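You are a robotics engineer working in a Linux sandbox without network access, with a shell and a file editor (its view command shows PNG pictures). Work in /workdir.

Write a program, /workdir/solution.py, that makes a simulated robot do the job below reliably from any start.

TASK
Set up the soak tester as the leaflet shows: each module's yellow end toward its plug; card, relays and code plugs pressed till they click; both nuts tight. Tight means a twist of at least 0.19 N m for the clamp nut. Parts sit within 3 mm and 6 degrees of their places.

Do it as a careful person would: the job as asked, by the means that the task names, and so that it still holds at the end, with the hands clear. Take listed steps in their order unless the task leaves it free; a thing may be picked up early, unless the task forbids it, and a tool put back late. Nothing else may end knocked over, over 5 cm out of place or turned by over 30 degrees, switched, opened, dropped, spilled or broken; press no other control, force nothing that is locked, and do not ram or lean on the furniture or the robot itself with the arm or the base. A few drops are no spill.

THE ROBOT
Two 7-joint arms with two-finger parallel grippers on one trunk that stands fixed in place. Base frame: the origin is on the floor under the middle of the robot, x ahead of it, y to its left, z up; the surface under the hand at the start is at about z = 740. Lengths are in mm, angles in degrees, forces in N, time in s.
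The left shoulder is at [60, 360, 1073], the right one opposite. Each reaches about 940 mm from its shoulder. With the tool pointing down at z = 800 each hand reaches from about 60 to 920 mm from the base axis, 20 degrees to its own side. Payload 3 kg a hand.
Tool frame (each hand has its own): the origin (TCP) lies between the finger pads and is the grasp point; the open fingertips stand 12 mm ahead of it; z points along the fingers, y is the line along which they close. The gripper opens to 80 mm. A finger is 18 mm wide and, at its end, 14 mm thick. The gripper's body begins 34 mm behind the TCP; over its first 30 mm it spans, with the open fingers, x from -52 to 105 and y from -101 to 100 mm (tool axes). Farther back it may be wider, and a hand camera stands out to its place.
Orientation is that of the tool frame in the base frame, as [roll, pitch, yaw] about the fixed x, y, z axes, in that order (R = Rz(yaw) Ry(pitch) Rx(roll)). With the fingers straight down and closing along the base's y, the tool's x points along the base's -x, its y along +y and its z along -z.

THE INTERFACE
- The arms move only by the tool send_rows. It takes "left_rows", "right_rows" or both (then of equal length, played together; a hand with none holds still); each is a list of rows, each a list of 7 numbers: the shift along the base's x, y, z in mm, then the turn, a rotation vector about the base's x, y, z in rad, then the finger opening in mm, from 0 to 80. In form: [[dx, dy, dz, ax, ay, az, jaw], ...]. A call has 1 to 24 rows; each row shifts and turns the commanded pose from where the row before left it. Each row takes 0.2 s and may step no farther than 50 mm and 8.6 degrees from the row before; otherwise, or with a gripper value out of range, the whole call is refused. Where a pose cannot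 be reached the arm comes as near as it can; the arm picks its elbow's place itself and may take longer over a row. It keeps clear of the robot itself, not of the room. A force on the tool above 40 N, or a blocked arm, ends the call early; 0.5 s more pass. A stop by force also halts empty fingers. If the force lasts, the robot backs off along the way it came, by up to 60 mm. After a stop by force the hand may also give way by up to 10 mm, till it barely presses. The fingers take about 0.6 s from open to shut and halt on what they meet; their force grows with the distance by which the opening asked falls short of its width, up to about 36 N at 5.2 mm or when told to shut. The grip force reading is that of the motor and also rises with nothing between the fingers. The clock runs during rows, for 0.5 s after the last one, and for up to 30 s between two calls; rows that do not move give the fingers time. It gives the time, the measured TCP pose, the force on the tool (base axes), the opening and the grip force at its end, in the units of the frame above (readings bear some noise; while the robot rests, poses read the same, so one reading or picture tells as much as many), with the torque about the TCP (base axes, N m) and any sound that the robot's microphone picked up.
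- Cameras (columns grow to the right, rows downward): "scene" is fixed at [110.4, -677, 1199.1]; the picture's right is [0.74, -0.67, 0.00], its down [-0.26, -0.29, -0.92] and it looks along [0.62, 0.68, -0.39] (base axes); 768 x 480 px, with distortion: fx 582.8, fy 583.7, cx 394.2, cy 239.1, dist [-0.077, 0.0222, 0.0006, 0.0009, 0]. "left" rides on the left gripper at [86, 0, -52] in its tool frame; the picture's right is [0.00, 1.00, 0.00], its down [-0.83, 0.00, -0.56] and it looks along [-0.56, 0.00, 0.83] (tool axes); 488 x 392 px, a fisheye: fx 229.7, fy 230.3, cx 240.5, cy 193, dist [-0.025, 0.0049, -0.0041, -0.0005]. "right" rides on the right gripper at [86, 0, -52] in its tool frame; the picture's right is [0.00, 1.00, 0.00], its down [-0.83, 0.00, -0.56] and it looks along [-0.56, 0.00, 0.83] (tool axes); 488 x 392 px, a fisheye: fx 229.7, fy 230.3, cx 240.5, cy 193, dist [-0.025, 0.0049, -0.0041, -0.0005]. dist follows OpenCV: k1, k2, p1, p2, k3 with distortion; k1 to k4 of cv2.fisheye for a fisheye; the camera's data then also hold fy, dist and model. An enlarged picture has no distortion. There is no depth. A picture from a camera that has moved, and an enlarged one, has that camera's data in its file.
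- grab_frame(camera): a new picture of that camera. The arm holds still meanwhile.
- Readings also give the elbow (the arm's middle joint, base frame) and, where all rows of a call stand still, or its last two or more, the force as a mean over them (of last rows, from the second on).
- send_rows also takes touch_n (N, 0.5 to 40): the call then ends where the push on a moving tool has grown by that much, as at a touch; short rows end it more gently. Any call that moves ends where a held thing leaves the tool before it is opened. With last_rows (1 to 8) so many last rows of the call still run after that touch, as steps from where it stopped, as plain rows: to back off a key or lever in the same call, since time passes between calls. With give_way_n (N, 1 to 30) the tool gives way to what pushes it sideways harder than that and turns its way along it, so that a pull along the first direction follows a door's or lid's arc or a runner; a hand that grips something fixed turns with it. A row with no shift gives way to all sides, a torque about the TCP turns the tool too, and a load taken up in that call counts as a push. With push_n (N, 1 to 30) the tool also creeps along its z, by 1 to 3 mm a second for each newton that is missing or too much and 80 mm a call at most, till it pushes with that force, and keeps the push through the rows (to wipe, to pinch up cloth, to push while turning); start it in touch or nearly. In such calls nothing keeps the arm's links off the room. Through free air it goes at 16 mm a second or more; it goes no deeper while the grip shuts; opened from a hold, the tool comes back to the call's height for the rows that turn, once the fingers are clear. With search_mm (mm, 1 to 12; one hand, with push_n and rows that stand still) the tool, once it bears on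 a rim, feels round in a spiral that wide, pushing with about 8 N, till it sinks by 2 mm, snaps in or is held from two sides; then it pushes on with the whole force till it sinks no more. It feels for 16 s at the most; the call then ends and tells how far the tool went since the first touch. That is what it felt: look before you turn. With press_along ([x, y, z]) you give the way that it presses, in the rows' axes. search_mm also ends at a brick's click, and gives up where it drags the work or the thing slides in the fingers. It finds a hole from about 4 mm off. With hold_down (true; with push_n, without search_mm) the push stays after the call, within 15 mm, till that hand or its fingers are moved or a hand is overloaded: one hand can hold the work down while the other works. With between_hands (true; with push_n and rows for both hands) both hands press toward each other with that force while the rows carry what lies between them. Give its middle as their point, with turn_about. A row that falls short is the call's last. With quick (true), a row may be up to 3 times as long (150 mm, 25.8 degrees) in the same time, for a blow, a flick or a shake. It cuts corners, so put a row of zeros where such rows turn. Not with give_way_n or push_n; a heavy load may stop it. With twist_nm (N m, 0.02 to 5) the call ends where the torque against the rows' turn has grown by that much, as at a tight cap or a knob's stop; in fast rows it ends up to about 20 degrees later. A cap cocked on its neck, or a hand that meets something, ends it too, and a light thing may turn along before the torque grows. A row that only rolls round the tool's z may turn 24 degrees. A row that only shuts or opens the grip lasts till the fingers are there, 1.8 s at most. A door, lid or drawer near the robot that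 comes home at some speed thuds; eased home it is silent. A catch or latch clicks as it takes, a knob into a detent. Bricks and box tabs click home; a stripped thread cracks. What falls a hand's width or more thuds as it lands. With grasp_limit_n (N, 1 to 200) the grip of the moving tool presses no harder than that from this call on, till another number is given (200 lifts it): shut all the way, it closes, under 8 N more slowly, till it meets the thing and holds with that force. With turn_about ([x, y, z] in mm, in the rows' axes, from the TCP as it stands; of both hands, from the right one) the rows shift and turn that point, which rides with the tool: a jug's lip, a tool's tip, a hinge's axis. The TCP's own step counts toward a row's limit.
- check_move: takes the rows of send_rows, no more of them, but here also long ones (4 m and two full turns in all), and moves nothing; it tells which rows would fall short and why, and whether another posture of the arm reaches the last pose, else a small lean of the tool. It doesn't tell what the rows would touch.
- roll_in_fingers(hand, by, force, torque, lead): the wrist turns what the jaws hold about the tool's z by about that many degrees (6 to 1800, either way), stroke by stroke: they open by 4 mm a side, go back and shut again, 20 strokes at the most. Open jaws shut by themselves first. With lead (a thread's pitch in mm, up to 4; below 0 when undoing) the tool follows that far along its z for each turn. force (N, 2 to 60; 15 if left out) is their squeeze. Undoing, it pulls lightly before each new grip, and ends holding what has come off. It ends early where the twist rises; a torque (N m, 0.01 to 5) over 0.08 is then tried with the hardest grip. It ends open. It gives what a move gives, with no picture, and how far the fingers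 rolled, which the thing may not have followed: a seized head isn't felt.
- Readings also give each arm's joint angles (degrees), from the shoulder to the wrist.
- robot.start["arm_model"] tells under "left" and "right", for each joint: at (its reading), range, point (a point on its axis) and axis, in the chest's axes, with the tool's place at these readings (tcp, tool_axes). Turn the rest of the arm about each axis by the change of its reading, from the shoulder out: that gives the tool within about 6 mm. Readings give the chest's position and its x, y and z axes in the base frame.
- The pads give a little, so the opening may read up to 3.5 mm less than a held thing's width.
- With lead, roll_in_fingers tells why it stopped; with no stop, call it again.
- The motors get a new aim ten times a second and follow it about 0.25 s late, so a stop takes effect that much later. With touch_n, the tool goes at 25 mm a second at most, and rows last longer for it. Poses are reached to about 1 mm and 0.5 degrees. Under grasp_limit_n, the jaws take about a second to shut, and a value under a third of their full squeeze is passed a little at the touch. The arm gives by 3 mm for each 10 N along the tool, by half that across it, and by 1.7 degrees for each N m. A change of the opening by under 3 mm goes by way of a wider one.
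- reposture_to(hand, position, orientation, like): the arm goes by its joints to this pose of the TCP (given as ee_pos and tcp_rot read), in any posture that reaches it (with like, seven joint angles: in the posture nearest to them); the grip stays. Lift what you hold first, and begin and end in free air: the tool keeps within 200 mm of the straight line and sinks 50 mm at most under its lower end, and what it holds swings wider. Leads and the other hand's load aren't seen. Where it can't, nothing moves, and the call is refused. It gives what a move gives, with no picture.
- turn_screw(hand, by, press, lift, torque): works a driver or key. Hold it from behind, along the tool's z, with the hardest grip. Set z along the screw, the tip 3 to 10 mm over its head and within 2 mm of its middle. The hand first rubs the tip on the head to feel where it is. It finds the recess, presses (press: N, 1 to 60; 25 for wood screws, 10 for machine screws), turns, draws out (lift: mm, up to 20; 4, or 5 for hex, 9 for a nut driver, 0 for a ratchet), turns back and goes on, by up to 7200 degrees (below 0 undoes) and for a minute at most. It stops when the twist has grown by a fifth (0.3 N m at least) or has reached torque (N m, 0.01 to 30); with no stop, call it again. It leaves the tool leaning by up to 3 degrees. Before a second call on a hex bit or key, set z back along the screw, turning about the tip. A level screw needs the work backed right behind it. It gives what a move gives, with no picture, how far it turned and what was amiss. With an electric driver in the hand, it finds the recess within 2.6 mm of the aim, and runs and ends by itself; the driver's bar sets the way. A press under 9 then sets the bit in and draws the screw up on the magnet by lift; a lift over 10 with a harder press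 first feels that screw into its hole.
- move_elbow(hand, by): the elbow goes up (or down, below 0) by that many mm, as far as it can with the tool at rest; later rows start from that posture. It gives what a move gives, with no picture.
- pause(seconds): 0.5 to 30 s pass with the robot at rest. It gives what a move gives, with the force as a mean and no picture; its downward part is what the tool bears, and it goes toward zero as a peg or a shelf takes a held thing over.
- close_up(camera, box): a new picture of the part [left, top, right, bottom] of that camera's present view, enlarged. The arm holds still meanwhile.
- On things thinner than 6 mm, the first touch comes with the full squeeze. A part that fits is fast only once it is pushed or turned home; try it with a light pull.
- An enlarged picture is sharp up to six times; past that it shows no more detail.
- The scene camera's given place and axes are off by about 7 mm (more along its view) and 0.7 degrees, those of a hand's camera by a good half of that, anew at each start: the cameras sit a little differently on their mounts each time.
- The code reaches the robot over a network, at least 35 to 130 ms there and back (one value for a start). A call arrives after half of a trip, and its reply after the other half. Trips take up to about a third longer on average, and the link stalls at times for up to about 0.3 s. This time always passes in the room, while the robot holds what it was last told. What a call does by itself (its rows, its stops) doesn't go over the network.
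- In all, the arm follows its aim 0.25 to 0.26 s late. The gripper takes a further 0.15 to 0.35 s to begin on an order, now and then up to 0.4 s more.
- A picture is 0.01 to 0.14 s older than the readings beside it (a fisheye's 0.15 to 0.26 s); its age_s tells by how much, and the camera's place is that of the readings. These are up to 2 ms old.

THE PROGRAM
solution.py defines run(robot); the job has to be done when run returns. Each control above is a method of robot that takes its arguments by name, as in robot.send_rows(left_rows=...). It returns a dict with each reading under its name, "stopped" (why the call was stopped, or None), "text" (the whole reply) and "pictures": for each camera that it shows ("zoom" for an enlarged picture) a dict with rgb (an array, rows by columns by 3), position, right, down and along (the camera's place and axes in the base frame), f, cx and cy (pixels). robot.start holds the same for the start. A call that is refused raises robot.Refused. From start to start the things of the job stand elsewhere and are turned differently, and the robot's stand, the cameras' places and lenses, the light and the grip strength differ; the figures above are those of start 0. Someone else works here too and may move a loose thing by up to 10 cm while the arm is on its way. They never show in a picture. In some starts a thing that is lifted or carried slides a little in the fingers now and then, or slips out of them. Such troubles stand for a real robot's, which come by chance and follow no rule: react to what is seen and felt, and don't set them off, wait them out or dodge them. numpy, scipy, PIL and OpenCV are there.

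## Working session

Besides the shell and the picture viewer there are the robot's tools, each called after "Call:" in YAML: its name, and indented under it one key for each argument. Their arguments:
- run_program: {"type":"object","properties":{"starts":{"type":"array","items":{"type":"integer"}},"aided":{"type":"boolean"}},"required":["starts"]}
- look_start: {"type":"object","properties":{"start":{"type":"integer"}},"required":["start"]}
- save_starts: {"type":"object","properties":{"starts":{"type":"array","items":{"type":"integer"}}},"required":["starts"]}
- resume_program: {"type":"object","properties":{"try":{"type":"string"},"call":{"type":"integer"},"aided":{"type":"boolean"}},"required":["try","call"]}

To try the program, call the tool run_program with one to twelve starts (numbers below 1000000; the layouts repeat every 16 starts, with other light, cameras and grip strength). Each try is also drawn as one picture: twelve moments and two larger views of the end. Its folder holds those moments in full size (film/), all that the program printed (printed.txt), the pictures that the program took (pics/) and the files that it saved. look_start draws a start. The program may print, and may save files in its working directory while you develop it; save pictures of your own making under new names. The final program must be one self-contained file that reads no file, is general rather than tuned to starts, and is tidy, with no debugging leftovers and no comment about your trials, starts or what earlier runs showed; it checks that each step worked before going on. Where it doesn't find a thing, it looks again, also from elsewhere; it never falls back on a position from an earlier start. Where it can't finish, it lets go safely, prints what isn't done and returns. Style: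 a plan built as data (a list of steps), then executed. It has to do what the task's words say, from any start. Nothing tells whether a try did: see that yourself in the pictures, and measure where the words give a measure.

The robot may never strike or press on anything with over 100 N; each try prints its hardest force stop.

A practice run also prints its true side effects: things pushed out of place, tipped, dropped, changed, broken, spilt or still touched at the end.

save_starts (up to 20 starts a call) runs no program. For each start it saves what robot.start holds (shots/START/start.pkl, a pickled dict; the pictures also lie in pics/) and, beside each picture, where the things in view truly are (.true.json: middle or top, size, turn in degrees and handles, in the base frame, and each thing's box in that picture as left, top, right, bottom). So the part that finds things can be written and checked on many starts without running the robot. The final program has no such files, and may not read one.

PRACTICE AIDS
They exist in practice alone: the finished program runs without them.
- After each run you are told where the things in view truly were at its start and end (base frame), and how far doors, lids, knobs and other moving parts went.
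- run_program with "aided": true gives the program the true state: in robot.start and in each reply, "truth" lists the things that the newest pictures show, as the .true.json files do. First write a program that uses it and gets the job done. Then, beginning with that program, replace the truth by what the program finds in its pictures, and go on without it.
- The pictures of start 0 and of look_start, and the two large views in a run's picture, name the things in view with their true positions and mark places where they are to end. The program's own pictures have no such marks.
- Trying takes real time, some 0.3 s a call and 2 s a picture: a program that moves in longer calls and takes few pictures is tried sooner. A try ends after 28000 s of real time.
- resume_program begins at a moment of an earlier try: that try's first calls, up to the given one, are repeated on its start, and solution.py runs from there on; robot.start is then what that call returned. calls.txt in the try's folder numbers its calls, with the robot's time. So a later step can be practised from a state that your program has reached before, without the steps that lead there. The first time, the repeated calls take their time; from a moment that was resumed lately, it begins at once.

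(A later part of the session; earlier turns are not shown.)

```bash
cd /workdir && ls && cat build.sh && wc -l src/*.py && cat src/a_base.py
```

```text
build.sh
bundle.py
cal0res.pkl
lib0.py
meas.py
mont.py
off.py
pics
runs
shots
solution.py
src
start0
t.py
vis0.py
#!/bin/bash
cd /workdir
if [ "$1" = final ]; then cat src/a_base.py src/b_tester.py src/c_parts.py src/d_plan.py src/e_cell.py | grep -v '#DBG' > solution.py
else cat src/a_base.py src/dev_rec.py src/b_tester.py src/c_parts.py src/d_plan.py src/e_cell.py > solution.py; fi
python -m pyflakes solution.py 2>/dev/null; mkdir -p /tmp/chk; cd /tmp/chk; python -c "import sys; sys.path.insert(0,'/workdir'); sys.dont_write_bytecode=True; import solution"
  390 src/a_base.py
  161 src/b_tester.py
  246 src/c_parts.py
  174 src/d_plan.py
   26 src/dev_rec.py
   20 src/dev_run1.py
  388 src/e_cell.py
  187 src/e_exp.py
  387 src/old_a_base.py
 1979 total
"""Sets up the soak tester: sockets, modules, card, relays, code plugs, clamp bar and nuts.

Lengths are in mm and angles in degrees; poses are 4 x 4 matrices. Once an arm has found the tester
it works in the tester's frame: on the circuit board, in the middle of the row of sockets, with x
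toward the card slot and y to the left. A part's frame lies in the middle of its underside and is
parallel to the tester's when the part is seated.
"""
from dataclasses import dataclass
from itertools import combinations, product

import cv2
import numpy as np
from scipy.ndimage import gaussian_filter1d
from scipy.optimize import least_squares
from scipy.spatial.transform import Rotation


class Trouble(Exception):
    """A step went wrong in a way that another attempt may mend."""


# ---------------------------------------------------------------- geometry

def shift(x=0.0, y=0.0, z=0.0):
    pose = np.eye(4)
    pose[:3, 3] = x, y, z
    return pose


def turn(x=0.0, y=0.0, z=0.0):
    """The pose for a rotation vector in degrees."""
    pose = np.eye(4)
    pose[:3, :3] = cv2.Rodrigues(np.radians([x, y, z]))[0]
    return pose


def nudge(v):
    return shift(*v[:3]) @ turn(*v[3:6])


def inverse(pose):
    return np.linalg.inv(pose)


def apply(pose, points):
    return np.asarray(points, float) @ pose[:3, :3].T + pose[:3, 3]


def turn_of(pose):
    return np.degrees(Rotation.from_matrix(pose[:3, :3]).as_rotvec())


def wrap(angle, middle=0.0, period=360.0):
    return (angle - middle + period / 2) % period - period / 2 + middle


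def yaw_of(pose):
    return np.degrees(np.arctan2(pose[1, 0] - pose[0, 1], pose[0, 0] + pose[1, 1]))


def tilt_of(pose):
    return np.degrees(np.arccos(np.clip(pose[2, 2], -1, 1)))


def gap(a, b):
    return np.linalg.norm(a[:3, 3] - b[:3, 3])


def angle_between(a, b):
    return np.linalg.norm(turn_of(inverse(a) @ b))


def rect(x, y, sx, sy):
    return np.array([[-1, -1], [1, -1], [1, 1], [-1, 1]]) * [sx / 2, sy / 2] + [x, y]


def circle(x, y, diameter, n=24):
    a = np.arange(n) * 2 * np.pi / n
    return np.c_[np.cos(a), np.sin(a)] * diameter / 2 + [x, y]


def prism(outline, *heights):
    return np.vstack([np.c_[outline, np.full(len(outline), float(z))] for z in heights])


@dataclass
class Box:
    """A solid block; its upright edges may be rounded."""
    pose: np.ndarray
    half: np.ndarray
    radius: float = 0.0

    def at(self, pose):
        return Box(pose @ self.pose, self.half, self.radius)

    def corners(self):
        return apply(self.pose, np.array(list(product((-1, 1), repeat=3))) * self.half)

    def local(self, points):
        return (points - self.pose[:3, 3]) @ self.pose[:3, :3]

    def distance(self, points):
        """How far each point is outside the block; below zero within it."""
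        q = np.abs(self.local(points)) - self.half + [self.radius, self.radius, 0]
        across = np.hypot(*np.maximum(q[:, :2], 0).T) + np.minimum(q[:, :2].max(1), 0) - self.radius
        return np.hypot(np.maximum(across, 0), np.maximum(q[:, 2], 0)) + np.minimum(np.maximum(across, q[:, 2]), 0)

    def entry(self, eye, points, grow):
        """Where each ray from the eye enters the block, as a share of the way to its point."""
        start = self.local(eye)
        way = self.local(points) - start + 1e-9
        half = np.maximum(self.half + grow - np.array([0.2, 0.2, 0]) * self.radius, 0.1)
        a, b = (-half - start) / way, (half - start) / way
        near, far = np.minimum(a, b).max(1), np.maximum(a, b).min(1)
        return np.where((near < far) & (near > 0), near, np.inf)


def block(x, y, sx, sy, low, high):
    return Box(shift(x, y, (low + high) / 2), np.array([sx, sy, high - low]) / 2)


def post(x, y, diameter, low, high):
    return Box(shift(x, y, (low + high) / 2), np.array([diameter, diameter, high - low]) / 2, diameter / 2)


# ---------------------------------------------------------------- the hand

DOWN = np.diag([-1.0, 1.0, -1.0, 1.0])
MOUNT = np.array([[0, -0.82667, -0.56269, 86.3], [1, 0, 0, 0], [0, -0.56269, 0.82667, -51.5], [0, 0, 0, 1]])
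TIP = 12.0
PALM = [block(0, 0, 42, 204, -120, -34), block(-41.5, 0, 23, 36, -82, -44), block(93, 0, 38, 36, -84, -46)]


def tool_pose(position, yaw=0.0, lean=0.0):
    """Fingers down, turned by yaw; a positive lean swings them away from the camera's side."""
    return shift(*position) @ turn(z=yaw) @ turn(y=-lean) @ DOWN


def fingers(opening):
    """The blocks of both fingers in the tool's frame: the pad, and the shank that slants outward."""
    steps = ((18, 0, 14.5, -6, TIP), (21, 0, 20, -16, -6), (21, 4, 26.5, -34, -16))
    return [block(0, side * (opening + inner + outer) / 2, width, outer - inner, low, high)
            for side in (-1, 1) for width, inner, outer, low, high in steps]


# ---------------------------------------------------------------- pictures

class View:
    """A picture, with the poses of its camera and of the hand that carries it."""

    def __init__(self, picture, arm):
        self.data = picture
        self.gain = arm.gain  #DBG
        self.rgb = np.asarray(picture['rgb'], np.float32) * np.asarray(arm.gain, np.float32)
        u, _, vt = np.linalg.svd(np.stack([picture['right'], picture['down'], picture['along']], 1))
        given = shift(*picture['position'])
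        given[:3, :3] = u @ vt
        self.given = inverse(arm.frame) @ given
        self.camera = self.given @ arm.correction
        self.tool = self.given @ inverse(MOUNT)
        self.opening = float(arm.reading('width'))
        self.size = np.array(self.rgb.shape[1::-1])
        self._tones, self._colours = {}, None

    @property
    def eye(self):
        return self.camera[:3, 3]

    def project(self, points, camera=None):
        camera = self.camera if camera is None else camera
        p = (np.atleast_2d(points) - camera[:3, 3]) @ camera[:3, :3]
        d = self.data
        if d.get('model') == 'fisheye':
            r = np.maximum(np.hypot(p[:, 0], p[:, 1]), 1e-9)
            t = np.minimum(np.arctan2(r, p[:, 2]), 1.5)
            scale = t * np.polyval([*d['dist'][::-1], 1], t * t) / r
        else:
            scale = 1 / np.maximum(p[:, 2], 1.0)
        return p[:, :2] * scale[:, None] * [d['f'], d.get('fy', d['f'])] + [d['cx'], d['cy']]

    def on_level(self, pixels, z):
        """The points at height z that these pixels show."""
        d = self.data
        q = (np.atleast_2d(pixels) - [d['cx'], d['cy']]) / [d['f'], d.get('fy', d['f'])]
        if d.get('model') == 'fisheye':
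            t = r = np.maximum(np.hypot(*q.T), 1e-9)
            for _ in range(4):
                t = r / np.polyval([*d['dist'][::-1], 1], t * t)
            q = q * (np.tan(np.minimum(t, 1.5)) / r)[:, None]
        rays = np.c_[q, np.ones(len(q))] @ self.camera[:3, :3].T
        return self.eye + rays * ((z - self.eye[2]) / np.minimum(rays[:, 2], -1e-3))[:, None]

    def inside(self, pixels, margin=0.0):
        return np.all((pixels >= margin) & (pixels <= self.size - 1 - margin), axis=-1)

    def pixels_per_mm(self, point):
        p = (point - self.eye) @ self.camera[:3, :3]
        return self.data['f'] / max(np.linalg.norm(p) if self.data.get('model') == 'fisheye' else p[2], 1.0)

    def hand(self):
        return [box.at(self.tool) for box in fingers(self.opening) + PALM[:1]]

    def tone(self, weights):
        if weights not in self._tones:
            self._tones[weights] = self.rgb @ np.array(weights, np.float32)
        return self._tones[weights]

    def colour(self, name):
        """A mask of the pixels that have this colour; the bench is mid grey."""
        if self._colours is None:
            hue, chroma, value = cv2.split(cv2.cvtColor(cv2.GaussianBlur(self.rgb, (0, 0), 0.8), cv2.COLOR_RGB2HSV))
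            hue, lit = wrap(hue, 150), value > 45
            self._colours = {
                'red': (np.abs(hue + 2) < 11) & (chroma > 0.42) & lit,
                'orange': (np.abs(hue - 19) < 10) & (chroma > 0.42) & lit,
                'tan': (np.abs(hue - 39) < 11) & (chroma > 0.2) & (chroma < 0.6) & (value > 65),
                'yellow': (np.abs(hue - 47) < 11) & (chroma > 0.52) & lit,
                'green': (np.abs(hue - 140) < 35) & (chroma > 0.3) & (value > 25),
                'blue': (np.abs(hue - 218) < 20) & (chroma > 0.42) & (value > 30),
                'black': (value < 58) & (chroma * value < 22),
                'white': (value > 140) & (chroma < 0.17)}
        return self._colours[name].astype(np.uint8)

    def profiles(self, weights, pixels, normals, offsets, half_width=2.0):
        """The tone along each normal, averaged over a short stretch of the edge."""
        along = normals[:, ::-1] * [-1, 1]
        side = np.linspace(-half_width, half_width, 5)
        q = (pixels[:, None, None] + normals[:, None, None] * offsets[:, None, None]
             + along[:, None, None] * side[:, None]).astype(np.float32).reshape(len(pixels), -1, 2)
        values = cv2.remap(self.tone(weights), q[..., 0], q[..., 1], cv2.INTER_LINEAR,
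                           borderMode=cv2.BORDER_REPLICATE)
        return values.reshape(len(pixels), len(offsets), -1).mean(2)

    def flat(self, plane, xs, ys):
        """The picture laid flat on a plane's x-y grid, and where on that grid it shows anything."""
        x, y = np.meshgrid(xs, ys, indexing='ij')
        q = self.project(apply(plane, np.c_[x.ravel(), y.ravel(), np.zeros(x.size)]))
        q = np.clip(q, -50, 2000).astype(np.float32).reshape(*x.shape, 2)
        return cv2.remap(self.rgb, q[..., 0], q[..., 1], cv2.INTER_LINEAR), self.inside(q, 1)


def peaks(response, offsets):
    """For each row: the offset of the highest value, that value, and whether it is a true peak."""
    rows = np.arange(len(response))
    i = np.clip(response.argmax(1), 1, len(offsets) - 2)
    a, b, c = response[rows, i - 1], response[rows, i], response[rows, i + 1]
    true = (b >= a) & (b >= c)
    part = np.where(true, (a - c) / (2 * (a - 2 * b + c) - 1e-9), 0)
    return offsets[i] + part * (offsets[1] - offsets[0]), b, true


# ---------------------------------------------------------------- arms

class Arm:
    """One arm with its gripper and camera. Its poses are those that its camera's data give."""

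    def __init__(self, robot, name):
        self.robot, self.name = robot, name
        self.side = 1 if name == 'left' else -1
        self.frame, self.correction, self.gain = np.eye(4), np.eye(4), np.ones(3)
        self.shoulder = np.array([60.0, 360.0 * self.side, 1073.0])
        self.reply = robot.start
        self.jaw, self.overhang, self.heard = 80.0, 0.0, ''
        self.bias, self.bias_count = np.zeros(3), 0
        self.view_of(robot.start['pictures'][name])
        self.aim, self.aim_count = self.pose, 1

    def work_in(self, frame):
        """From now on poses are taken in this frame."""
        self.frame, self.aim = self.frame @ frame, inverse(frame) @ self.aim
        self.shoulder = apply(inverse(frame), self.shoulder)

    def reading(self, what):
        return np.array(self.reply[f'{self.name}_{what}'], float)

    @property
    def pose(self):
        pose = shift(*(self.reading('ee_pos') + self.bias))
        pose[:3, :3] = Rotation.from_euler('xyz', self.reading('tcp_rot'), degrees=True).as_matrix()
        return inverse(self.frame) @ pose

    def view_of(self, picture):
        view = View(picture, self)
        self.bias_count = min(self.bias_count + 1, 12)
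        self.bias = self.bias + self.frame[:3, :3] @ (view.tool - self.pose)[:3, 3] / self.bias_count
        return view

    def picture(self):
        return self.view_of(self.robot.grab_frame(camera=self.name)['pictures'][self.name])

    def lens(self, tool):
        """A stand-in view with this camera's lens, for telling where things will show."""
        view = View(self.robot.start['pictures'][self.name], self)
        view.tool, view.camera = tool, tool @ MOUNT @ self.correction
        return view

    def close_up(self, points, margin=8.0):
        """An enlarged picture of these points."""
        lens = self.lens(self.pose)
        q = np.clip(lens.project(points), 0, lens.size)
        half = int(np.clip(np.ptp(q, axis=0).max() / 2 + margin, 41, 150))
        middle = np.clip((q.min(0) + q.max(0)) // 2, half, lens.size - half)
        box = [int(v) for v in (*(middle - half), *(middle + half))]
        return self.view_of(self.robot.close_up(camera=self.name, box=box)['pictures']['zoom'])

    def stretch(self, pose):
        """How far the wrist is from the shoulder at a pose, and the last joint's angle there."""
        x, y, z = (self.shoulder - pose[:3, 3]) @ pose[:3, :3]
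        return np.hypot(z + 207, np.hypot(x, y) - 88), wrap(self.side * np.degrees(np.arctan2(y, x)), -45)

    def reaches(self, pose, limit=709.0):
        length, joint = self.stretch(pose)
        return length < limit and -185 < joint < 105

    def between(self, a, b, fractions):
        """Poses on the way from a to b; the wrist turns the way round that its range allows."""
        yaws = [wrap(yaw_of(p @ DOWN), -50 * self.side) for p in (a, b)]
        tilts = [turn_of(p @ DOWN @ turn(z=-yaw)) for p, yaw in zip((a, b), yaws)]
        ends = np.c_[[a[:3, 3], b[:3, 3]], tilts, yaws]
        return [shift(*v[:3]) @ turn(*v[3:6]) @ turn(z=v[6]) @ DOWN
                for v in (ends[0] + (ends[1] - ends[0]) * f for f in fractions)]

    def path(self, goals, step):
        """Poses through the goals in turn, with a soft start and stop on the longer legs."""
        poses, start = [], self.aim
        for goal in goals:
            way = self.between(start, goal, np.linspace(0, 1, 5))
            angle = sum(angle_between(p, q) for p, q in zip(way, way[1:]))
            n = int(np.ceil(max(gap(start, goal) / step, angle / 7.5, 1)))
            sizes = np.r_[0.4, np.ones(n), 0.4] if step > 10 and n > 1 else np.ones(n)
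            poses += self.between(start, goal, np.cumsum(sizes) / sizes.sum())
            start = goal
        return poses

    def play(self, poses, **options):
        """Sends the poses as rows. Returns why they were stopped, or None."""
        axes = self.frame[:3, :3]
        for first in range(0, len(poses), 24):
            rows = []
            for pose in poses[first:first + 24]:
                change = np.radians(turn_of(pose @ inverse(self.aim)))
                row = np.r_[axes @ (pose - self.aim)[:3, 3], axes @ change, self.jaw]
                rows.append([round(float(v), 6) + 0.0 for v in row])
                self.aim = pose
            self.reply = self.robot.send_rows(**{f'{self.name}_rows': rows}, **options)
            self.heard += str(self.reply.get('heard', ''))
            if self.reply['stopped'] or 'out of reach' in self.reply['text']:
                self.restart()
                return self.reply['stopped'] or 'out of reach'
        return None

    def restart(self):
        """After a stop the arm goes on from where it stands."""
        self.aim, self.aim_count = self.pose, 0

    def move(self, *goals, step=40.0, jaw=None, **options):
        """Goes through free air and comes to rest; the readings then refine the aim as it is known."""
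        self.jaw = self.jaw if jaw is None else float(np.clip(jaw, 0, 80))
        poses = self.path(goals, step)
        stopped = self.play(poses + poses[-1:] * 2, **options)
        if stopped:
            raise Trouble(f'the {self.name} arm was stopped: {stopped}')
        self.aim_count = min(self.aim_count + 1, 5) if gap(self.aim, self.pose) < 1.5 else 1
        aim = self.pose
        aim[:3, 3] += (self.aim[:3, 3] - aim[:3, 3]) * (1 - 1 / self.aim_count)
        self.aim = aim

    def creep(self, goal, **options):
        """A short, slow move that also makes up for what the last one fell short."""
        self.restart()
        self.move(goal, step=2, **options)

    def feel(self, depth, force, step=1.0):
        """Goes straight down by depth, or until the push has grown by force. Tells whether it did."""
        n = int(np.ceil(max(depth, step) / step))
        stopped = self.play([shift(z=-depth * (k + 1) / n) @ self.aim for k in range(n)], touch_n=force)
        if stopped and 'as much as was asked' not in stopped:
            raise Trouble(f'the {self.name} arm was stopped: {stopped}')
        return bool(stopped)

    def set_jaw(self, opening, **options):
        self.jaw = float(np.clip(opening, 0, 80))
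        self.play([self.aim] * 5, **options)
        return float(self.reading('width'))

    def command(self, name, **arguments):
        self.reply = getattr(self.robot, name)(hand=self.name, **arguments)
        self.heard += str(self.reply.get('heard', ''))
        self.restart()
        return self.reply
```

```bash
cd /workdir && cat src/b_tester.py src/dev_rec.py
```

```text
# ---------------------------------------------------------------- the tester and the cameras' mounts

BENCH = -13.8
BENCH_Z = 740.0
CHANNELS = (72.0, 24.0, -24.0, -72.0)
OUTLINE = (47.6, 33.65)
CIRCUIT = rect(10, 0, 140, 204)
PINS = ((18, -11.5), (-18, 11.5))
PLUG_X, RELAY_X, SLOT_X, STUD_X, STUD_Y, STUD_TOP = -42.0, 40.0, 66.0, 8.0, 122.0, 42.0
PLATE = block(10, 0, 148, 280, BENCH, 0)
TESTER = ([PLATE, block(SLOT_X, 0, 10.7, 74, 0, 10)]
          + [post(STUD_X, y, 8, 0, STUD_TOP) for y in (STUD_Y, -STUD_Y)]
          + [block(PLUG_X, y, 6, 8, 0, 6.7) for y in CHANNELS]
          + [block(RELAY_X, y, 6, 14, 0, 6.7) for y in CHANNELS]
          + [post(x, y + dy, 4, 0, 7.2) for y in CHANNELS for x, dy in PINS])


def outline_samples():
    """Points on the four white outlines that are printed on the board, with the lines' directions."""
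    points, tangents = [], []
    for y in CHANNELS:
        for t in np.linspace(-0.42, 0.42, 10):
            for s in (-0.5, 0.5):
                points += [[t * OUTLINE[0], y + s * OUTLINE[1], 0], [s * OUTLINE[0], y + t * OUTLINE[1], 0]]
                tangents += [[1, 0, 0], [0, 1, 0]]
    return np.array(points), np.array(tangents, float)


def bench_gain(view):
    """The gains of red, green and blue that make the bench mid grey."""
    rgb, seen = view.flat(shift(z=BENCH_Z), np.arange(570, 900, 5.0), np.arange(-450, 400, 5.0))
    return 110 / np.median(rgb[seen], axis=0)


def find_tester(view):
    """The tester's rough pose in the base frame from its green board, or None."""
    xs, ys = np.arange(450, 1050, 2.0), np.arange(-500, 500, 2.0)
    rgb, _ = view.flat(shift(z=BENCH_Z - BENCH), xs, ys)
    green = (rgb[..., 1] > 1.25 * rgb[..., 0]) & (rgb[..., 1] > 1.1 * rgb[..., 2])
    green = cv2.morphologyEx(green.astype(np.uint8), cv2.MORPH_CLOSE, np.ones((5, 5), np.uint8))
    for contour in cv2.findContours(green, cv2.RETR_EXTERNAL, cv2.CHAIN_APPROX_SIMPLE)[0]:
        (col, row), (long, short), angle = cv2.minAreaRect(contour)
        if long < short:
            long, short, angle = short, long, angle + 90
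        if abs(2 * long - 204) < 20 and abs(2 * short - 140) < 20:
            middle = shift(xs[0] + 2 * row, ys[0] + 2 * col, BENCH_Z - BENCH)
            return middle @ turn(z=wrap(-angle, 0, 180)) @ shift(-CIRCUIT[:, 0].mean())
    return None


def match_outlines(view):
    """The shift of the tester in its plane by which the outlines cover the lines in the view."""
    xs, ys = np.arange(-42, 42, 0.5), np.arange(-107, 107, 0.5)
    rgb, seen = view.flat(np.eye(4), xs, ys)
    lines = cv2.morphologyEx(rgb[..., 0], cv2.MORPH_TOPHAT, np.ones((5, 5), np.uint8))
    lines = cv2.GaussianBlur(np.minimum(lines, 40) * seen, (0, 0), 1.5)
    pattern = np.zeros(lines.shape, np.float32)
    for y in CHANNELS:
        corners = (rect(0, y, *OUTLINE) - [xs[0], ys[0]])[:, ::-1] * 2
        cv2.polylines(pattern, [np.round(corners).astype(np.int32)], True, 1.0)
    match = cv2.matchTemplate(lines, pattern[30:-30, 30:-30], cv2.TM_CCOEFF)
    row, col = np.unravel_index(match.argmax(), match.shape)
    return shift((row - 30) / 2, (col - 30) / 2)


def measure_outlines(view):
    """Points of the outlines, the pixels at which the view shows them, and the lines' normals there."""
    points, tangents = outline_samples()
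    tester = match_outlines(view)
    scale = view.pixels_per_mm(tester[:3, 3])
    for reach in (2.5, 1.2, 0.7):
        pixels = view.project(apply(tester, points))
        normals = (view.project(apply(tester, points + tangents)) - pixels)[:, ::-1] * [-1, 1]
        normals /= np.linalg.norm(normals, axis=1)[:, None]
        offsets = np.arange(-reach * scale - 5, reach * scale + 5, 0.25)
        red = view.profiles((1, 0, 0), pixels, normals, offsets, 1.5 * scale)
        ridge = gaussian_filter1d(red, 4, axis=1) - gaussian_filter1d(red, 10, axis=1)
        offset, height, good = peaks(ridge[:, 16:-16], offsets[16:-16])
        good &= (height > 2.5) & view.inside(pixels, 8)
        found = pixels + normals * offset[:, None]

        def misses(v, at=tester):
            return ((view.project(apply(at @ nudge(v), points)) - found) * normals).sum(1)

        v = least_squares(lambda v: np.r_[misses(v)[good], 0.1 * v], np.zeros(6), loss='soft_l1', f_scale=0.4).x
        tester = tester @ nudge(v)
    good &= np.abs(misses(v)) < 0.7
    return points[good], found[good], normals[good]


def solve_mount(sightings):
    """The camera's offset on its mount and the tester's pose that explain all the sightings."""
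    def misses(v):
        correction, tester = nudge(v[:6]), nudge(v[6:])
        rows = [((view.project(apply(tester, points), view.given @ correction) - pixels) * normals).sum(1)
                / view.pixels_per_mm(tester[:3, 3]) for view, (points, pixels, normals) in sightings]
        return np.concatenate(rows + [0.1 * v[:3], v[3:6], v[9:11]])

    result = least_squares(misses, np.zeros(12), loss='soft_l1', f_scale=0.3)
    return nudge(result.x[:6]), nudge(result.x[6:]), float(np.sqrt(np.mean(result.fun ** 2)))


def calibrate(arm):
    """Looks at the outlines with the hand turned several ways, to learn its camera's true place."""
    sightings = []
    for yaw, lean in ((0, 0), (0, 28), (45, 25), (90, 8), (45, -5), (-30, 14), (-60, 0)):
        for back in range(0, 120, 5):
            pose = tool_pose([-back, arm.side * (30 + back / 3), 0], -arm.side * yaw, lean) @ shift(z=-85)
            if arm.reaches(pose, 705):
                break
        arm.move(pose, step=30, jaw=80)
        view = arm.close_up(prism(rect(0, arm.side * 24, 48, 130), 0))
        found = measure_outlines(view)
        if len(found[0]) >= 40:
            sightings.append((view, found))
    if len(sightings) < 5:
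        raise Trouble('the outlines on the board are not clear to see')
    correction, tester, scatter = solve_mount(sightings)
    if scatter > 0.4:
        raise Trouble('the views of the board do not agree')
    arm.correction = correction
    arm.work_in(tester)
    log(arm.name, arm.frame[:3, 3], turn_of(arm.frame), arm.correction[:3, 3], turn_of(arm.correction), round(scatter, 2))  #DBG


def gauge_fingers(arm):
    """Touches a bare spot of the board, to learn how far the fingertips reach past where they seem."""
    spot = tool_pose([PLUG_X, 48 * arm.side, TIP + 4])
    arm.move(shift(z=55) @ spot, jaw=0)
    arm.move(spot, step=15)
    if not arm.feel(9, 2.5, step=0.4):
        raise Trouble('the board is not where it was seen')
    arm.overhang = arm.pose[2, 3] - TIP
    arm.move(shift(z=60) @ spot, step=20)
    log('overhang', round(arm.overhang, 2))  #DBG


def find_leaflet(views):
    """A leaning wall on the line along which the leaflet stands on the bench, or None."""
    xs, ys = np.arange(110, 330, 2.0), np.arange(-450, 550, 4.0)
    points = []
    for view in views:
        rgb, seen = view.flat(shift(z=BENCH), xs, ys)
        white = cv2.morphologyEx(((rgb.min(2) > 126) & seen).astype(np.uint8), cv2.MORPH_OPEN, np.ones((4, 3), np.uint8))
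        points += [(xs[column.argmax()], y) for y, column in zip(ys, white.T) if column.any()]
    if len(points) < 25:
        return None
    points, best = np.array(points), (0, None, None)
    for yaw in np.arange(-25, 25.1, 0.5):
        local = apply(turn(z=-yaw), prism(points, 0))
        near = np.abs(local[:, :1] - np.arange(110, 330, 2.0)) < 3.5
        on_line = local[near[:, near.sum(0).argmax()]]
        best = max(best, (len(on_line), yaw, on_line), key=lambda b: b[0])
    count, yaw, on_line = best
    if count < 25:
        return None
    low, high = np.percentile(on_line[:, 1], [2, 98])
    foot = turn(z=yaw) @ shift(np.median(on_line[:, 0]), (low + high) / 2, BENCH) @ turn(y=15)
    return block(20, 0, 40, high - low + 50, 0, 230).at(foot)


# ---- development recorder
import pickle as _pk, zlib as _zl
np.set_printoptions(precision=2, suppress=True, linewidth=200)
CALLS = [0]
_LOG = open('log.txt', 'w'); _DUMP = open('dump.pkl', 'wb'); _PICS = {}
def log(*a, **k): print(*a, **k, file=_LOG, flush=True)
_print = print
def print(*a, **k):
    _print(*a, **k)
    if 'file' not in k: _print('!!', *a, file=_LOG, flush=True)
def dump(tag, name, views, pose):
    _pk.dump((tag, name, [(v.data['call'], v.camera, v.tool, v.opening, v.gain) for v in views], pose), _DUMP); _DUMP.flush()
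class Rec:
    def __init__(s, robot):
        s._r = robot; s.start = robot.start; s.Refused = robot.Refused; s._f = open('rec.pkl', 'wb'); s._save('start', {}, robot.start)
    def _save(s, name, kw, r):
        for p in r.get('pictures', {}).values(): p['call'] = CALLS[0]
        r = dict(r); r['pictures'] = {k: {**p, 'rgb': cv2.imencode('.jpg', np.asarray(p['rgb']), [cv2.IMWRITE_JPEG_QUALITY, 97, cv2.IMWRITE_JPEG_SAMPLING_FACTOR, cv2.IMWRITE_JPEG_SAMPLING_FACTOR_444])[1]} for k, p in r.get('pictures', {}).items()}
        _pk.dump((name, kw, r), s._f); s._f.flush()
    def __getattr__(s, name):
        f = getattr(s._r, name)
        def call(**kw):
            r = f(**kw); CALLS[0] += 1; s._save(name, kw, r); return r
        return call
```

```bash
cd /workdir && cat src/c_parts.py src/d_plan.py
```

```text
# ---------------------------------------------------------------- the parts and how they look

WARM, COOL, ROSY, GREEN = (1, 0, -1), (-1, 0, 1), (1, -1, 0), (-1, 1.5, -0.5)
LIGHT, DARK = (0.4, 0.2, 0.4), (-0.34, -0.33, -0.33)
UP = (0, 0, 1)


@dataclass
class Shape:
    """A convex piece that is stronger in a tone than its surroundings; a flat one faces one way."""
    corners: np.ndarray
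    tone: tuple
    facing: tuple = None


@dataclass(eq=False)
class Kind:
    """A kind of part. It is first noticed as a patch of its colour, which its first shapes make up."""
    name: str
    colour: str
    size: tuple
    shapes: list
    solids: list = None
    turns: tuple = (0, 180)
    patch_shapes: int = 1

    def __post_init__(self):
        self.patch = np.vstack([shape.corners for shape in self.shapes[:self.patch_shapes]])
        self.box = block(0, 0, *self.size[:2], 0, self.size[2])
        self.solids = self.solids or [self.box]


def chip(y):
    return Shape(np.c_[np.full(4, -2.0), rect(y, 21.3, 15.8, 15.8)], DARK, (-1, 0, 0))


def plug(colour, tone):
    top = [Shape(prism(rect(0, 0, 11.2, 14.2), 16.9), LIGHT, UP)] if tone == LIGHT else []
    body = [Shape(prism(rect(0, 0, 11.2, 14.2), 0.1, 16.9), tone), Shape(prism(rect(0, 0, 12, 15), 10.8, 15.7), tone)]
    return Kind(f'{colour} plug', colour, (12, 15, 17), top + body)


SOCKET = Kind('socket', 'tan', (46, 32, 11),
              [Shape(prism(rect(0, 0, 45.6, 31.7), 0.1, 10.9), WARM)]
              + [Shape(prism(circle(x, y, 4.7, 12), 11), DARK, UP) for x, y in PINS])
MODULE = Kind('module', 'black', (25, 15, 7.6),
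              [Shape(prism(rect(0, 0, 24.9, 14.6), 0.1, 7.6), DARK), Shape(prism(rect(-9.2, 0, 4, 10), 7.7), WARM, UP),
               Shape(prism(rect(6.5, 0, 8.4, 10.9), 9.1), LIGHT, UP)],
              [block(0, 0, 25, 15, 0, 7.6), block(6.5, 0, 9, 11.5, 6, 9.6)], turns=(0,))
CARD = Kind('card', 'green', (7, 60, 46),
            [Shape(prism(rect(0, 0, 1.6, 59.6), 7, 35), GREEN), Shape(prism(rect(0, 0, 6.4, 59), 45.8), LIGHT, UP),
             Shape(prism(rect(0, 0, 6.6, 59), 34.2, 45.7), LIGHT), chip(14), chip(-14)],
            [block(0, 0, 7, 60, 34, 46), block(0, 0, 4, 58, 0, 34)], turns=(0,))
RELAY = Kind('relay', 'orange', (14, 22, 20),
             [Shape(prism(rect(0, 0, 13.75, 21.6), 0.1, 19.9), WARM), Shape(prism(rect(0, 0, 7, 14), 20), COOL, UP)])
PLUGS = [plug('yellow', WARM), plug('red', ROSY), plug('white', LIGHT), plug('blue', COOL)]
BAR = Kind('clamp bar', 'black', (18, 268, 34),
           [Shape(prism(rect(0, 0, 18, 268), 24, 34), DARK)]
           + [Shape(prism(circle(0, y, 24), 0, 24), DARK) for y in (STUD_Y, -STUD_Y)],
           [block(0, 0, 18, 268, 24, 34), block(0, 0, 8, 156, 17, 24)]
           + [post(0, y, 24, 0, 24) for y in (STUD_Y, -STUD_Y)], patch_shapes=3)
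NUT = Kind('nut', 'blue', (26, 26, 15),
           [Shape(prism(circle(0, 0, 26.2), 4.7, 14.8), COOL), Shape(prism(circle(0, 0, 8.7, 12), 15), DARK, UP)],
           [post(0, 0, 26.4, 0, 15)], turns=tuple(range(0, 360, 15)))
KINDS = [BAR, SOCKET, MODULE, CARD, RELAY, NUT, *PLUGS]
HOLDER = block(0, 0, 36, 84, -6, 8)


# ---------------------------------------------------------------- finding and measuring parts

ON_BENCH = (6, 6, 0.3, 0.05, 0.05, 15)


def within(pixels, corners):
    """Which pixels lie inside the convex hull of the corners."""
    ring = cv2.convexHull(corners.astype(np.float32))[:, 0]
    normals = (np.roll(ring, -1, axis=0) - ring)[:, ::-1] * [1, -1]
    return np.all(pixels @ normals.T < (ring * normals).sum(1), axis=1)


def outline_of(view, kind, shape, pose, solids):
    """Points along the visible outline of a shape, in the part's frame, and its normals in the picture."""
    corners = apply(pose, shape.corners)
    sight = view.eye - corners.mean(0)
    if shape.facing and pose[:3, :3] @ shape.facing @ sight < 0.2 * np.linalg.norm(sight):
        return np.zeros((0, 3)), np.zeros((0, 2))
    pixels = view.project(corners)
    ring = cv2.convexHull(pixels.astype(np.float32), returnPoints=False).ravel()
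    spacing = max(2.5, 0.9 * view.pixels_per_mm(corners.mean(0)), np.ptp(pixels, axis=0).max() / 60)
    points, tangents = [], []
    for i, j in zip(ring, np.roll(ring, -1)):
        n = int(np.ceil(np.linalg.norm(pixels[j] - pixels[i]) / spacing + 1e-6))
        edge = shape.corners[j] - shape.corners[i]
        points.append(shape.corners[i] + np.outer((np.arange(n) + 1) / (n + 1), edge))
        tangents.append(np.tile(edge / (np.linalg.norm(edge) + 1e-9), (n, 1)))
    points, tangents = np.vstack(points), np.vstack(tangents)
    placed = apply(pose, points)
    seen = view.project(placed)
    normals = (view.project(apply(pose, points + 0.2 * tangents)) - seen)[:, ::-1] * [1, -1]
    normals /= np.linalg.norm(normals, axis=1)[:, None] + 1e-12
    clear = view.inside(seen, 6)
    if shape.tone == DARK:
        clear &= placed[:, 2] > BENCH + 2.5
    behind = np.inf if shape.tone == DARK and not shape.facing else 0.99
    for box in view.hand():
        clear &= box.entry(view.eye, placed, 0.6) >= behind
    for box in [*solids, *(own.at(pose) for own in kind.solids)]:
        clear &= box.entry(view.eye, placed, -0.5) >= 0.995
    for other in kind.shapes:
        if other is not shape and other.tone == shape.tone and not (other.facing or shape.facing):
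            clear &= ~within(seen, view.project(apply(pose, other.corners)))
    return points[clear], normals[clear]


def edges_near(view, kind, pose, solids, reach):
    """The part's outline points, their normals, the nearest edges in the picture and which are clear."""
    scale = view.pixels_per_mm(pose[:3, 3])
    span = max(reach * scale, 2.0)
    offsets = np.arange(-span - 4, span + 4.1, 0.5)
    found = []
    for shape in kind.shapes:
        points, normals = outline_of(view, kind, shape, pose, solids)
        if len(points):
            pixels = view.project(apply(pose, points))
            fall = -2 * gaussian_filter1d(view.profiles(shape.tone, pixels, normals, offsets), 2.4, axis=1, order=1)
            fall = np.sqrt(np.maximum(fall, 0)) * np.exp(-0.25 * (offsets / span) ** 2)
            offset, height, true = peaks(fall[:, 7:-7], offsets[7:-7])
            found.append((points, normals, pixels + normals * offset[:, None], true & (height > 1.3)))
    return [np.concatenate(column) for column in zip(*found)]


@dataclass
class Fit:
    """A measured pose, with the share and the number of outline points that lie on edges there."""
    pose: np.ndarray
    share: float = 0.0
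    count: int = 0


def fit(views, kind, pose, spread=ON_BENCH, reaches=(4, 2, 1, 0.6), solids=(), axes=None):
    """Moves a part from the given pose until its outlines lie on the edges in the views.

    The spread tells how far the part may have shifted along and turned about the axes, which are
    level ones through its middle unless given.
    """
    axes = shift(*apply(pose, kind.box.pose[:3, 3])) if axes is None else axes
    spread, v = np.array(spread, float), np.zeros(6)
    solids = [box for box in solids if box.distance(axes[None, :3, 3])[0] < max(kind.size) / 2 + 60]

    def moved(change):
        return axes @ nudge(change) @ inverse(axes) @ pose

    def misses(change):
        at = moved(change)
        return np.concatenate([((view.project(apply(at, points)) - pixels) * normals).sum(1)
                               for view, points, normals, pixels, _ in found]) / scales

    for reach in reaches:
        found = [(view, edges_near(view, kind, moved(v), solids, reach)) for view in views]
        found = [(view, *edges) for view, edges in found if edges and len(edges[0]) >= 8]
        if not found:
            return Fit(pose)
        scales = np.concatenate([np.full(len(f[1]), f[0].pixels_per_mm(axes[:3, 3])) for f in found])
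        clear, noise = np.concatenate([f[4] for f in found]), np.hypot(0.08, 0.3 / scales)
        miss, step = misses(v), np.zeros(6)
        slope = np.stack([(misses(v + 0.01 * e) - miss) / 0.01 for e in np.eye(6)], 1)
        for tolerance in np.array([1.0, 0.6, 0.4, 0.25, 0.25]) * reach:
            weight = clear / (1 + ((miss + slope @ step) / np.maximum(tolerance, noise)) ** 2) ** 2
            weight *= 16 * len(found) / len(miss) / noise ** 2
            step = -np.linalg.solve(slope.T * weight @ slope + np.diag(spread ** -2),
                                    slope.T @ (weight * miss) + v / spread ** 2)
        v = v + step
    on_edge = clear & (np.abs(miss + slope @ step) < 0.3 + 0.6 / scales)
    return Fit(moved(v), float(on_edge.mean()), int(on_edge.sum()))


def coloured(view, kind, pose):
    """The share of the part's first shape that has the part's colour in the view."""
    hull = cv2.convexHull(np.clip(view.project(apply(pose, kind.shapes[0].corners)), -999, 999).astype(np.int32))
    mask = cv2.fillConvexPoly(np.zeros(view.rgb.shape[:2], np.uint8), hull, 1)
    return float((view.colour(kind.colour) & mask).sum() / max(mask.sum(), 1))


def hull_of(points):
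    """The convex hull of points in a plane, and its centre."""
    hull = cv2.convexHull(np.asarray(points[:, :2], np.float32))
    m = cv2.moments(hull)
    return hull, (np.array([m['m10'], m['m01']]) / m['m00'] if m['m00'] else hull.mean((0, 1)))


def on_bench(point):
    return -245 < point[0] < 210 and abs(point[1]) < 580


def guesses(view, kind, level):
    """Rough poses of parts of a kind that stand at this level, from the patches of its colour."""
    height = level + kind.patch[:, 2].mean()
    mask = view.colour(kind.colour)
    for box in view.hand()[:-1]:
        cv2.fillConvexPoly(mask, cv2.convexHull(np.clip(view.project(box.corners()), -9999, 9999).astype(np.int32)), 0)
    mask = cv2.morphologyEx(mask, cv2.MORPH_CLOSE, np.ones((3, 3), np.uint8))
    for contour in cv2.findContours(mask, cv2.RETR_EXTERNAL, cv2.CHAIN_APPROX_NONE)[0]:
        patch, middle = hull_of(view.on_level(contour[:, 0], height))
        _, sides, angle = cv2.minAreaRect(patch)
        if not (0.6 * max(kind.size[:2]) < max(sides) < np.linalg.norm(kind.size) + 35 and on_bench(middle)):
            continue
        best, most = None, 0.45
        for yaw in range(0, 180, 15):
            pose = shift(*middle, level) @ turn(z=angle + yaw)
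            hull, centre = hull_of(view.on_level(view.project(apply(pose, kind.patch)), height))
            common = cv2.intersectConvexConvex(patch, (hull + middle - centre).astype(np.float32))[0]
            cover = common / (cv2.contourArea(patch) + cv2.contourArea(hull) - common + 1e-6)
            if cover > most:
                best, most = shift(*(middle - centre)) @ pose, cover
        if best is not None:
            yield best


def distinct(fits, kind):
    """The fits that are of different parts, the clearest first."""
    best = []
    for f in sorted(fits, key=lambda f: -f.share ** 3 * f.count):
        if all(gap(f.pose, other.pose) > 0.8 * max(kind.size[:2]) for other in best):
            best.append(f)
    return best


def recognise(views, kind, level, solids=()):
    """The parts of a kind that the views show standing at this level, the clearest first."""
    found = []
    spread = (6, 6, 0.5, 3, 3, 15) if kind is CARD else ON_BENCH
    for view in views:
        for guess in guesses(view, kind, level):
            whole = kind is BAR or view.inside(view.project(apply(guess, kind.box.corners())), 3).all()
            if not whole or any(f.share > 0.8 and gap(guess, f.pose) < 8 for f in found):
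                continue
            flips = (0,) if len(kind.turns) > 1 else (0, 180)
            rough = [fit([view], kind, guess @ turn(z=flip), spread, (5, 3, 1.5), solids) for flip in flips]
            fine = fit(views, kind, max(rough, key=lambda f: f.count).pose, spread, (3, 1.5, 1), solids)
            middle = apply(fine.pose, [[0, 0, kind.size[2] / 2]])
            if (fine.share > 0.62 and coloured(view, kind, fine.pose) > 0.25
                    and all(box.distance(middle)[0] > 1 for box in solids)):
                found.append(fine)
    return distinct(found, kind)


# ---------------------------------------------------------------- grips, clearance and routes

@dataclass
class Handling:
    """How a kind of part is held and put in.

    tips: heights of the fingertips over its underside, the best first; offsets: shifts of the grip
    along the pads; entry: how far over its seat it first meets its guides; drop: from how far over
    its seat it may be let go.
    """
    tips: tuple
    entry: float
    offsets: tuple = (0,)
    drop: float = 0.0
    clicks: bool = False
    rolls: tuple = (0,)


HANDLING = {SOCKET: Handling((3, 5), 7.2, (0, 6, -6), drop=3.0),
            MODULE: Handling((2.2,), 4.0, (0, 3, -3), drop=2.6),
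            CARD: Handling((28,), 6.5, clicks=True),
            RELAY: Handling((6, 10, 14.5), 6.7, (0, 3, -3), clicks=True),
            BAR: Handling((17,), STUD_TOP, (0, 25, -25, 50, -50, 70, -70), rolls=(0, 8, 14, 20, 26)),
            NUT: Handling((4, 8), STUD_TOP - 34),
            **{kind: Handling((4, 8, 12), 6.7, (0, 3, -3), clicks=True) for kind in PLUGS}}


@dataclass
class Grip:
    """The tool's pose in a part's frame, the width between the pads and what speaks against it."""
    tool: np.ndarray
    width: float
    cost: float
    roll: float


def grips_of(kind):
    how, grips = HANDLING[kind], []
    yaws = (0, 90, 180, 270)[:{1: 4, 2: 2}.get(len(kind.turns), 1)]
    leans = (0, 4, 8, 12, 16, 20, 25, 30, 35, 40)
    for yaw, lean, tip, offset, roll in product(yaws, {*leans, *(-a for a in leans)}, how.tips, how.offsets,
                                                {*how.rolls, *(-a for a in how.rolls)}):
        width = kind.size[1 if yaw % 180 == 0 else 0]
        if width > 70 or (kind is BAR and abs(lean) > 8):
            continue
        a = np.radians(abs(lean))
        height = tip + TIP * np.cos(a) + 9 * np.sin(a)
        tool = turn(z=yaw) @ shift(offset, 0, height) @ turn(x=roll) @ tool_pose((0, 0, 0), 0, lean)
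        cost = ((lean / 12) ** 2 + (roll / 10) ** 2 + 8 * (tip - how.tips[0]) / (kind.size[2] - tip)
                + 14 * abs(offset) / max(kind.size[:2]))
        grips.append(Grip(tool, width + (3 if roll else 0), cost, roll))
    return sorted(grips, key=lambda grip: grip.cost)


def skin(box, spacing):
    """Points all over a block's faces."""
    grids = [np.linspace(-1, 1, int(np.ceil(2 * h / spacing)) + 1) for h in box.half]
    points = np.stack(np.meshgrid(*grids), -1).reshape(-1, 3)
    return apply(box.pose, points[np.abs(points).max(1) > 0.999] * box.half)


def hand_skin():
    """Points on the hand's forward parts: place when shut, side that they open to, and berth to give."""
    rows = []
    for box in fingers(0):
        points = skin(box, 3.5)
        berth = 0.0 if box.pose[2, 3] > 0 else 0.5
        rows.append(np.c_[points, np.tile([np.sign(box.pose[1, 3]), berth], (len(points), 1))])
    for box in PALM:
        points = skin(box, 7)
        points = points[points[:, 2] > -70]
        rows.append(np.c_[points, np.tile([0, 3.0], (len(points), 1))])
    return np.vstack(rows)


HAND = hand_skin()
GRIPS = {kind: grips_of(kind) for kind in KINDS}
SKINS = {kind: np.vstack([skin(box, 4) for box in kind.solids]) for kind in KINDS}


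def room_round(points, berths, solids, enough):
    """The least clearance between the points and the bench or solids, as far as it is under enough."""
    least = min(enough, np.min(points[:, 2] - BENCH - berths))
    for box in solids:
        near = (np.abs(points - box.pose[:3, 3]) < np.abs(box.pose[:3, :3]) @ box.half + enough + 3).all(1)
        if near.any():
            least = min(least, np.min(box.distance(points[near]) - berths[near]))
    return least


def room_for_hand(tool, opening, solids, enough=5.0):
    points = apply(tool, HAND[:, :3] + np.outer(HAND[:, 3], [0, opening / 2, 0]))
    low = points[:, 2] < max(box.corners()[:, 2].max() for box in solids) + enough + 3
    if not low.any():
        return enough
    near = [box for box in solids if box.distance(tool[None, :3, 3])[0] < 140]
    return room_round(points[low], HAND[low, 4], near, enough)


def room_for_part(kind, pose, solids, enough=5.0):
    points = apply(pose, SKINS[kind])
    return room_round(points, np.zeros(len(points)), solids, enough)


@dataclass(eq=False)
class Part:
    kind: Kind
    pose: np.ndarray
    seated: bool = False


@dataclass
class Leg:
    """One carry: the arm takes the part at its start pose with a grip and brings it to the goal."""
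    cost: float
    arm: Arm
    part: Part
    grip: Grip
    start: np.ndarray
    goal: np.ndarray
    final: bool


def stance(arm, kind, grip, pose, solids, at_seat):
    """The cost of holding a part at a pose with this grip, and the best of the part's like turns."""
    best = (np.inf, None)
    lift, play = (HANDLING[kind].drop, 4) if at_seat else (0, 7)
    for yaw in kind.turns:
        turned = pose @ turn(z=yaw)
        tool = turned @ grip.tool
        if arm.reaches(tool):
            cost = (max(arm.stretch(tool)[0] - 700, 0) / 6) ** 2 + (yaw_of(tool @ DOWN) / 80) ** 2
            if cost < best[0]:
                room = room_for_hand(shift(z=lift) @ tool, grip.width + play, solids)
                if room >= 0.5 and cost + 6 / room - 1.2 < best[0]:
                    best = (cost + 6 / room - 1.2, turned)
    return best


def best_leg(arms, part, goal, solids, final, bound):
    """The cheapest carry of a part to a goal, if one costs less than the bound."""
    best = None
    for grip, arm in product(GRIPS[part.kind], arms):
        if grip.cost >= bound:
            break
        if final and (grip.roll or part.kind is NUT and tilt_of(grip.tool @ DOWN) > 0.1):
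            continue
        if not any(arm.reaches(goal @ turn(z=yaw) @ grip.tool) for yaw in part.kind.turns[:2]):
            continue
        taking, start = stance(arm, part.kind, grip, part.pose, solids, False)
        if grip.cost + taking < bound:
            putting, end = stance(arm, part.kind, grip, goal, solids, final)
            if grip.cost + taking + putting < bound:
                bound = grip.cost + taking + putting
                best = Leg(bound, arm, part, grip, start, end, final)
    return best


def free_spots(kind, solids, near):
    """A few places on the bench in front of the tester with room for the part, the handiest first."""
    spots = []
    for x, y in product(range(-190, -100, 20), range(-180, 181, 20)):
        pose = shift(x, y, BENCH)
        points = apply(pose, SKINS[kind][::5])
        room = min(box.distance(points).min() for box in solids)
        if room > 12:
            spots.append((np.hypot(x - near[0], y - near[1]) / 12 - min(room, 42), pose))
    chosen = []
    for _, pose in sorted(spots, key=lambda spot: spot[0]):
        if len(chosen) < 4 and all(gap(pose, other) > 55 for other in chosen):
            chosen.append(pose)
    return chosen
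```

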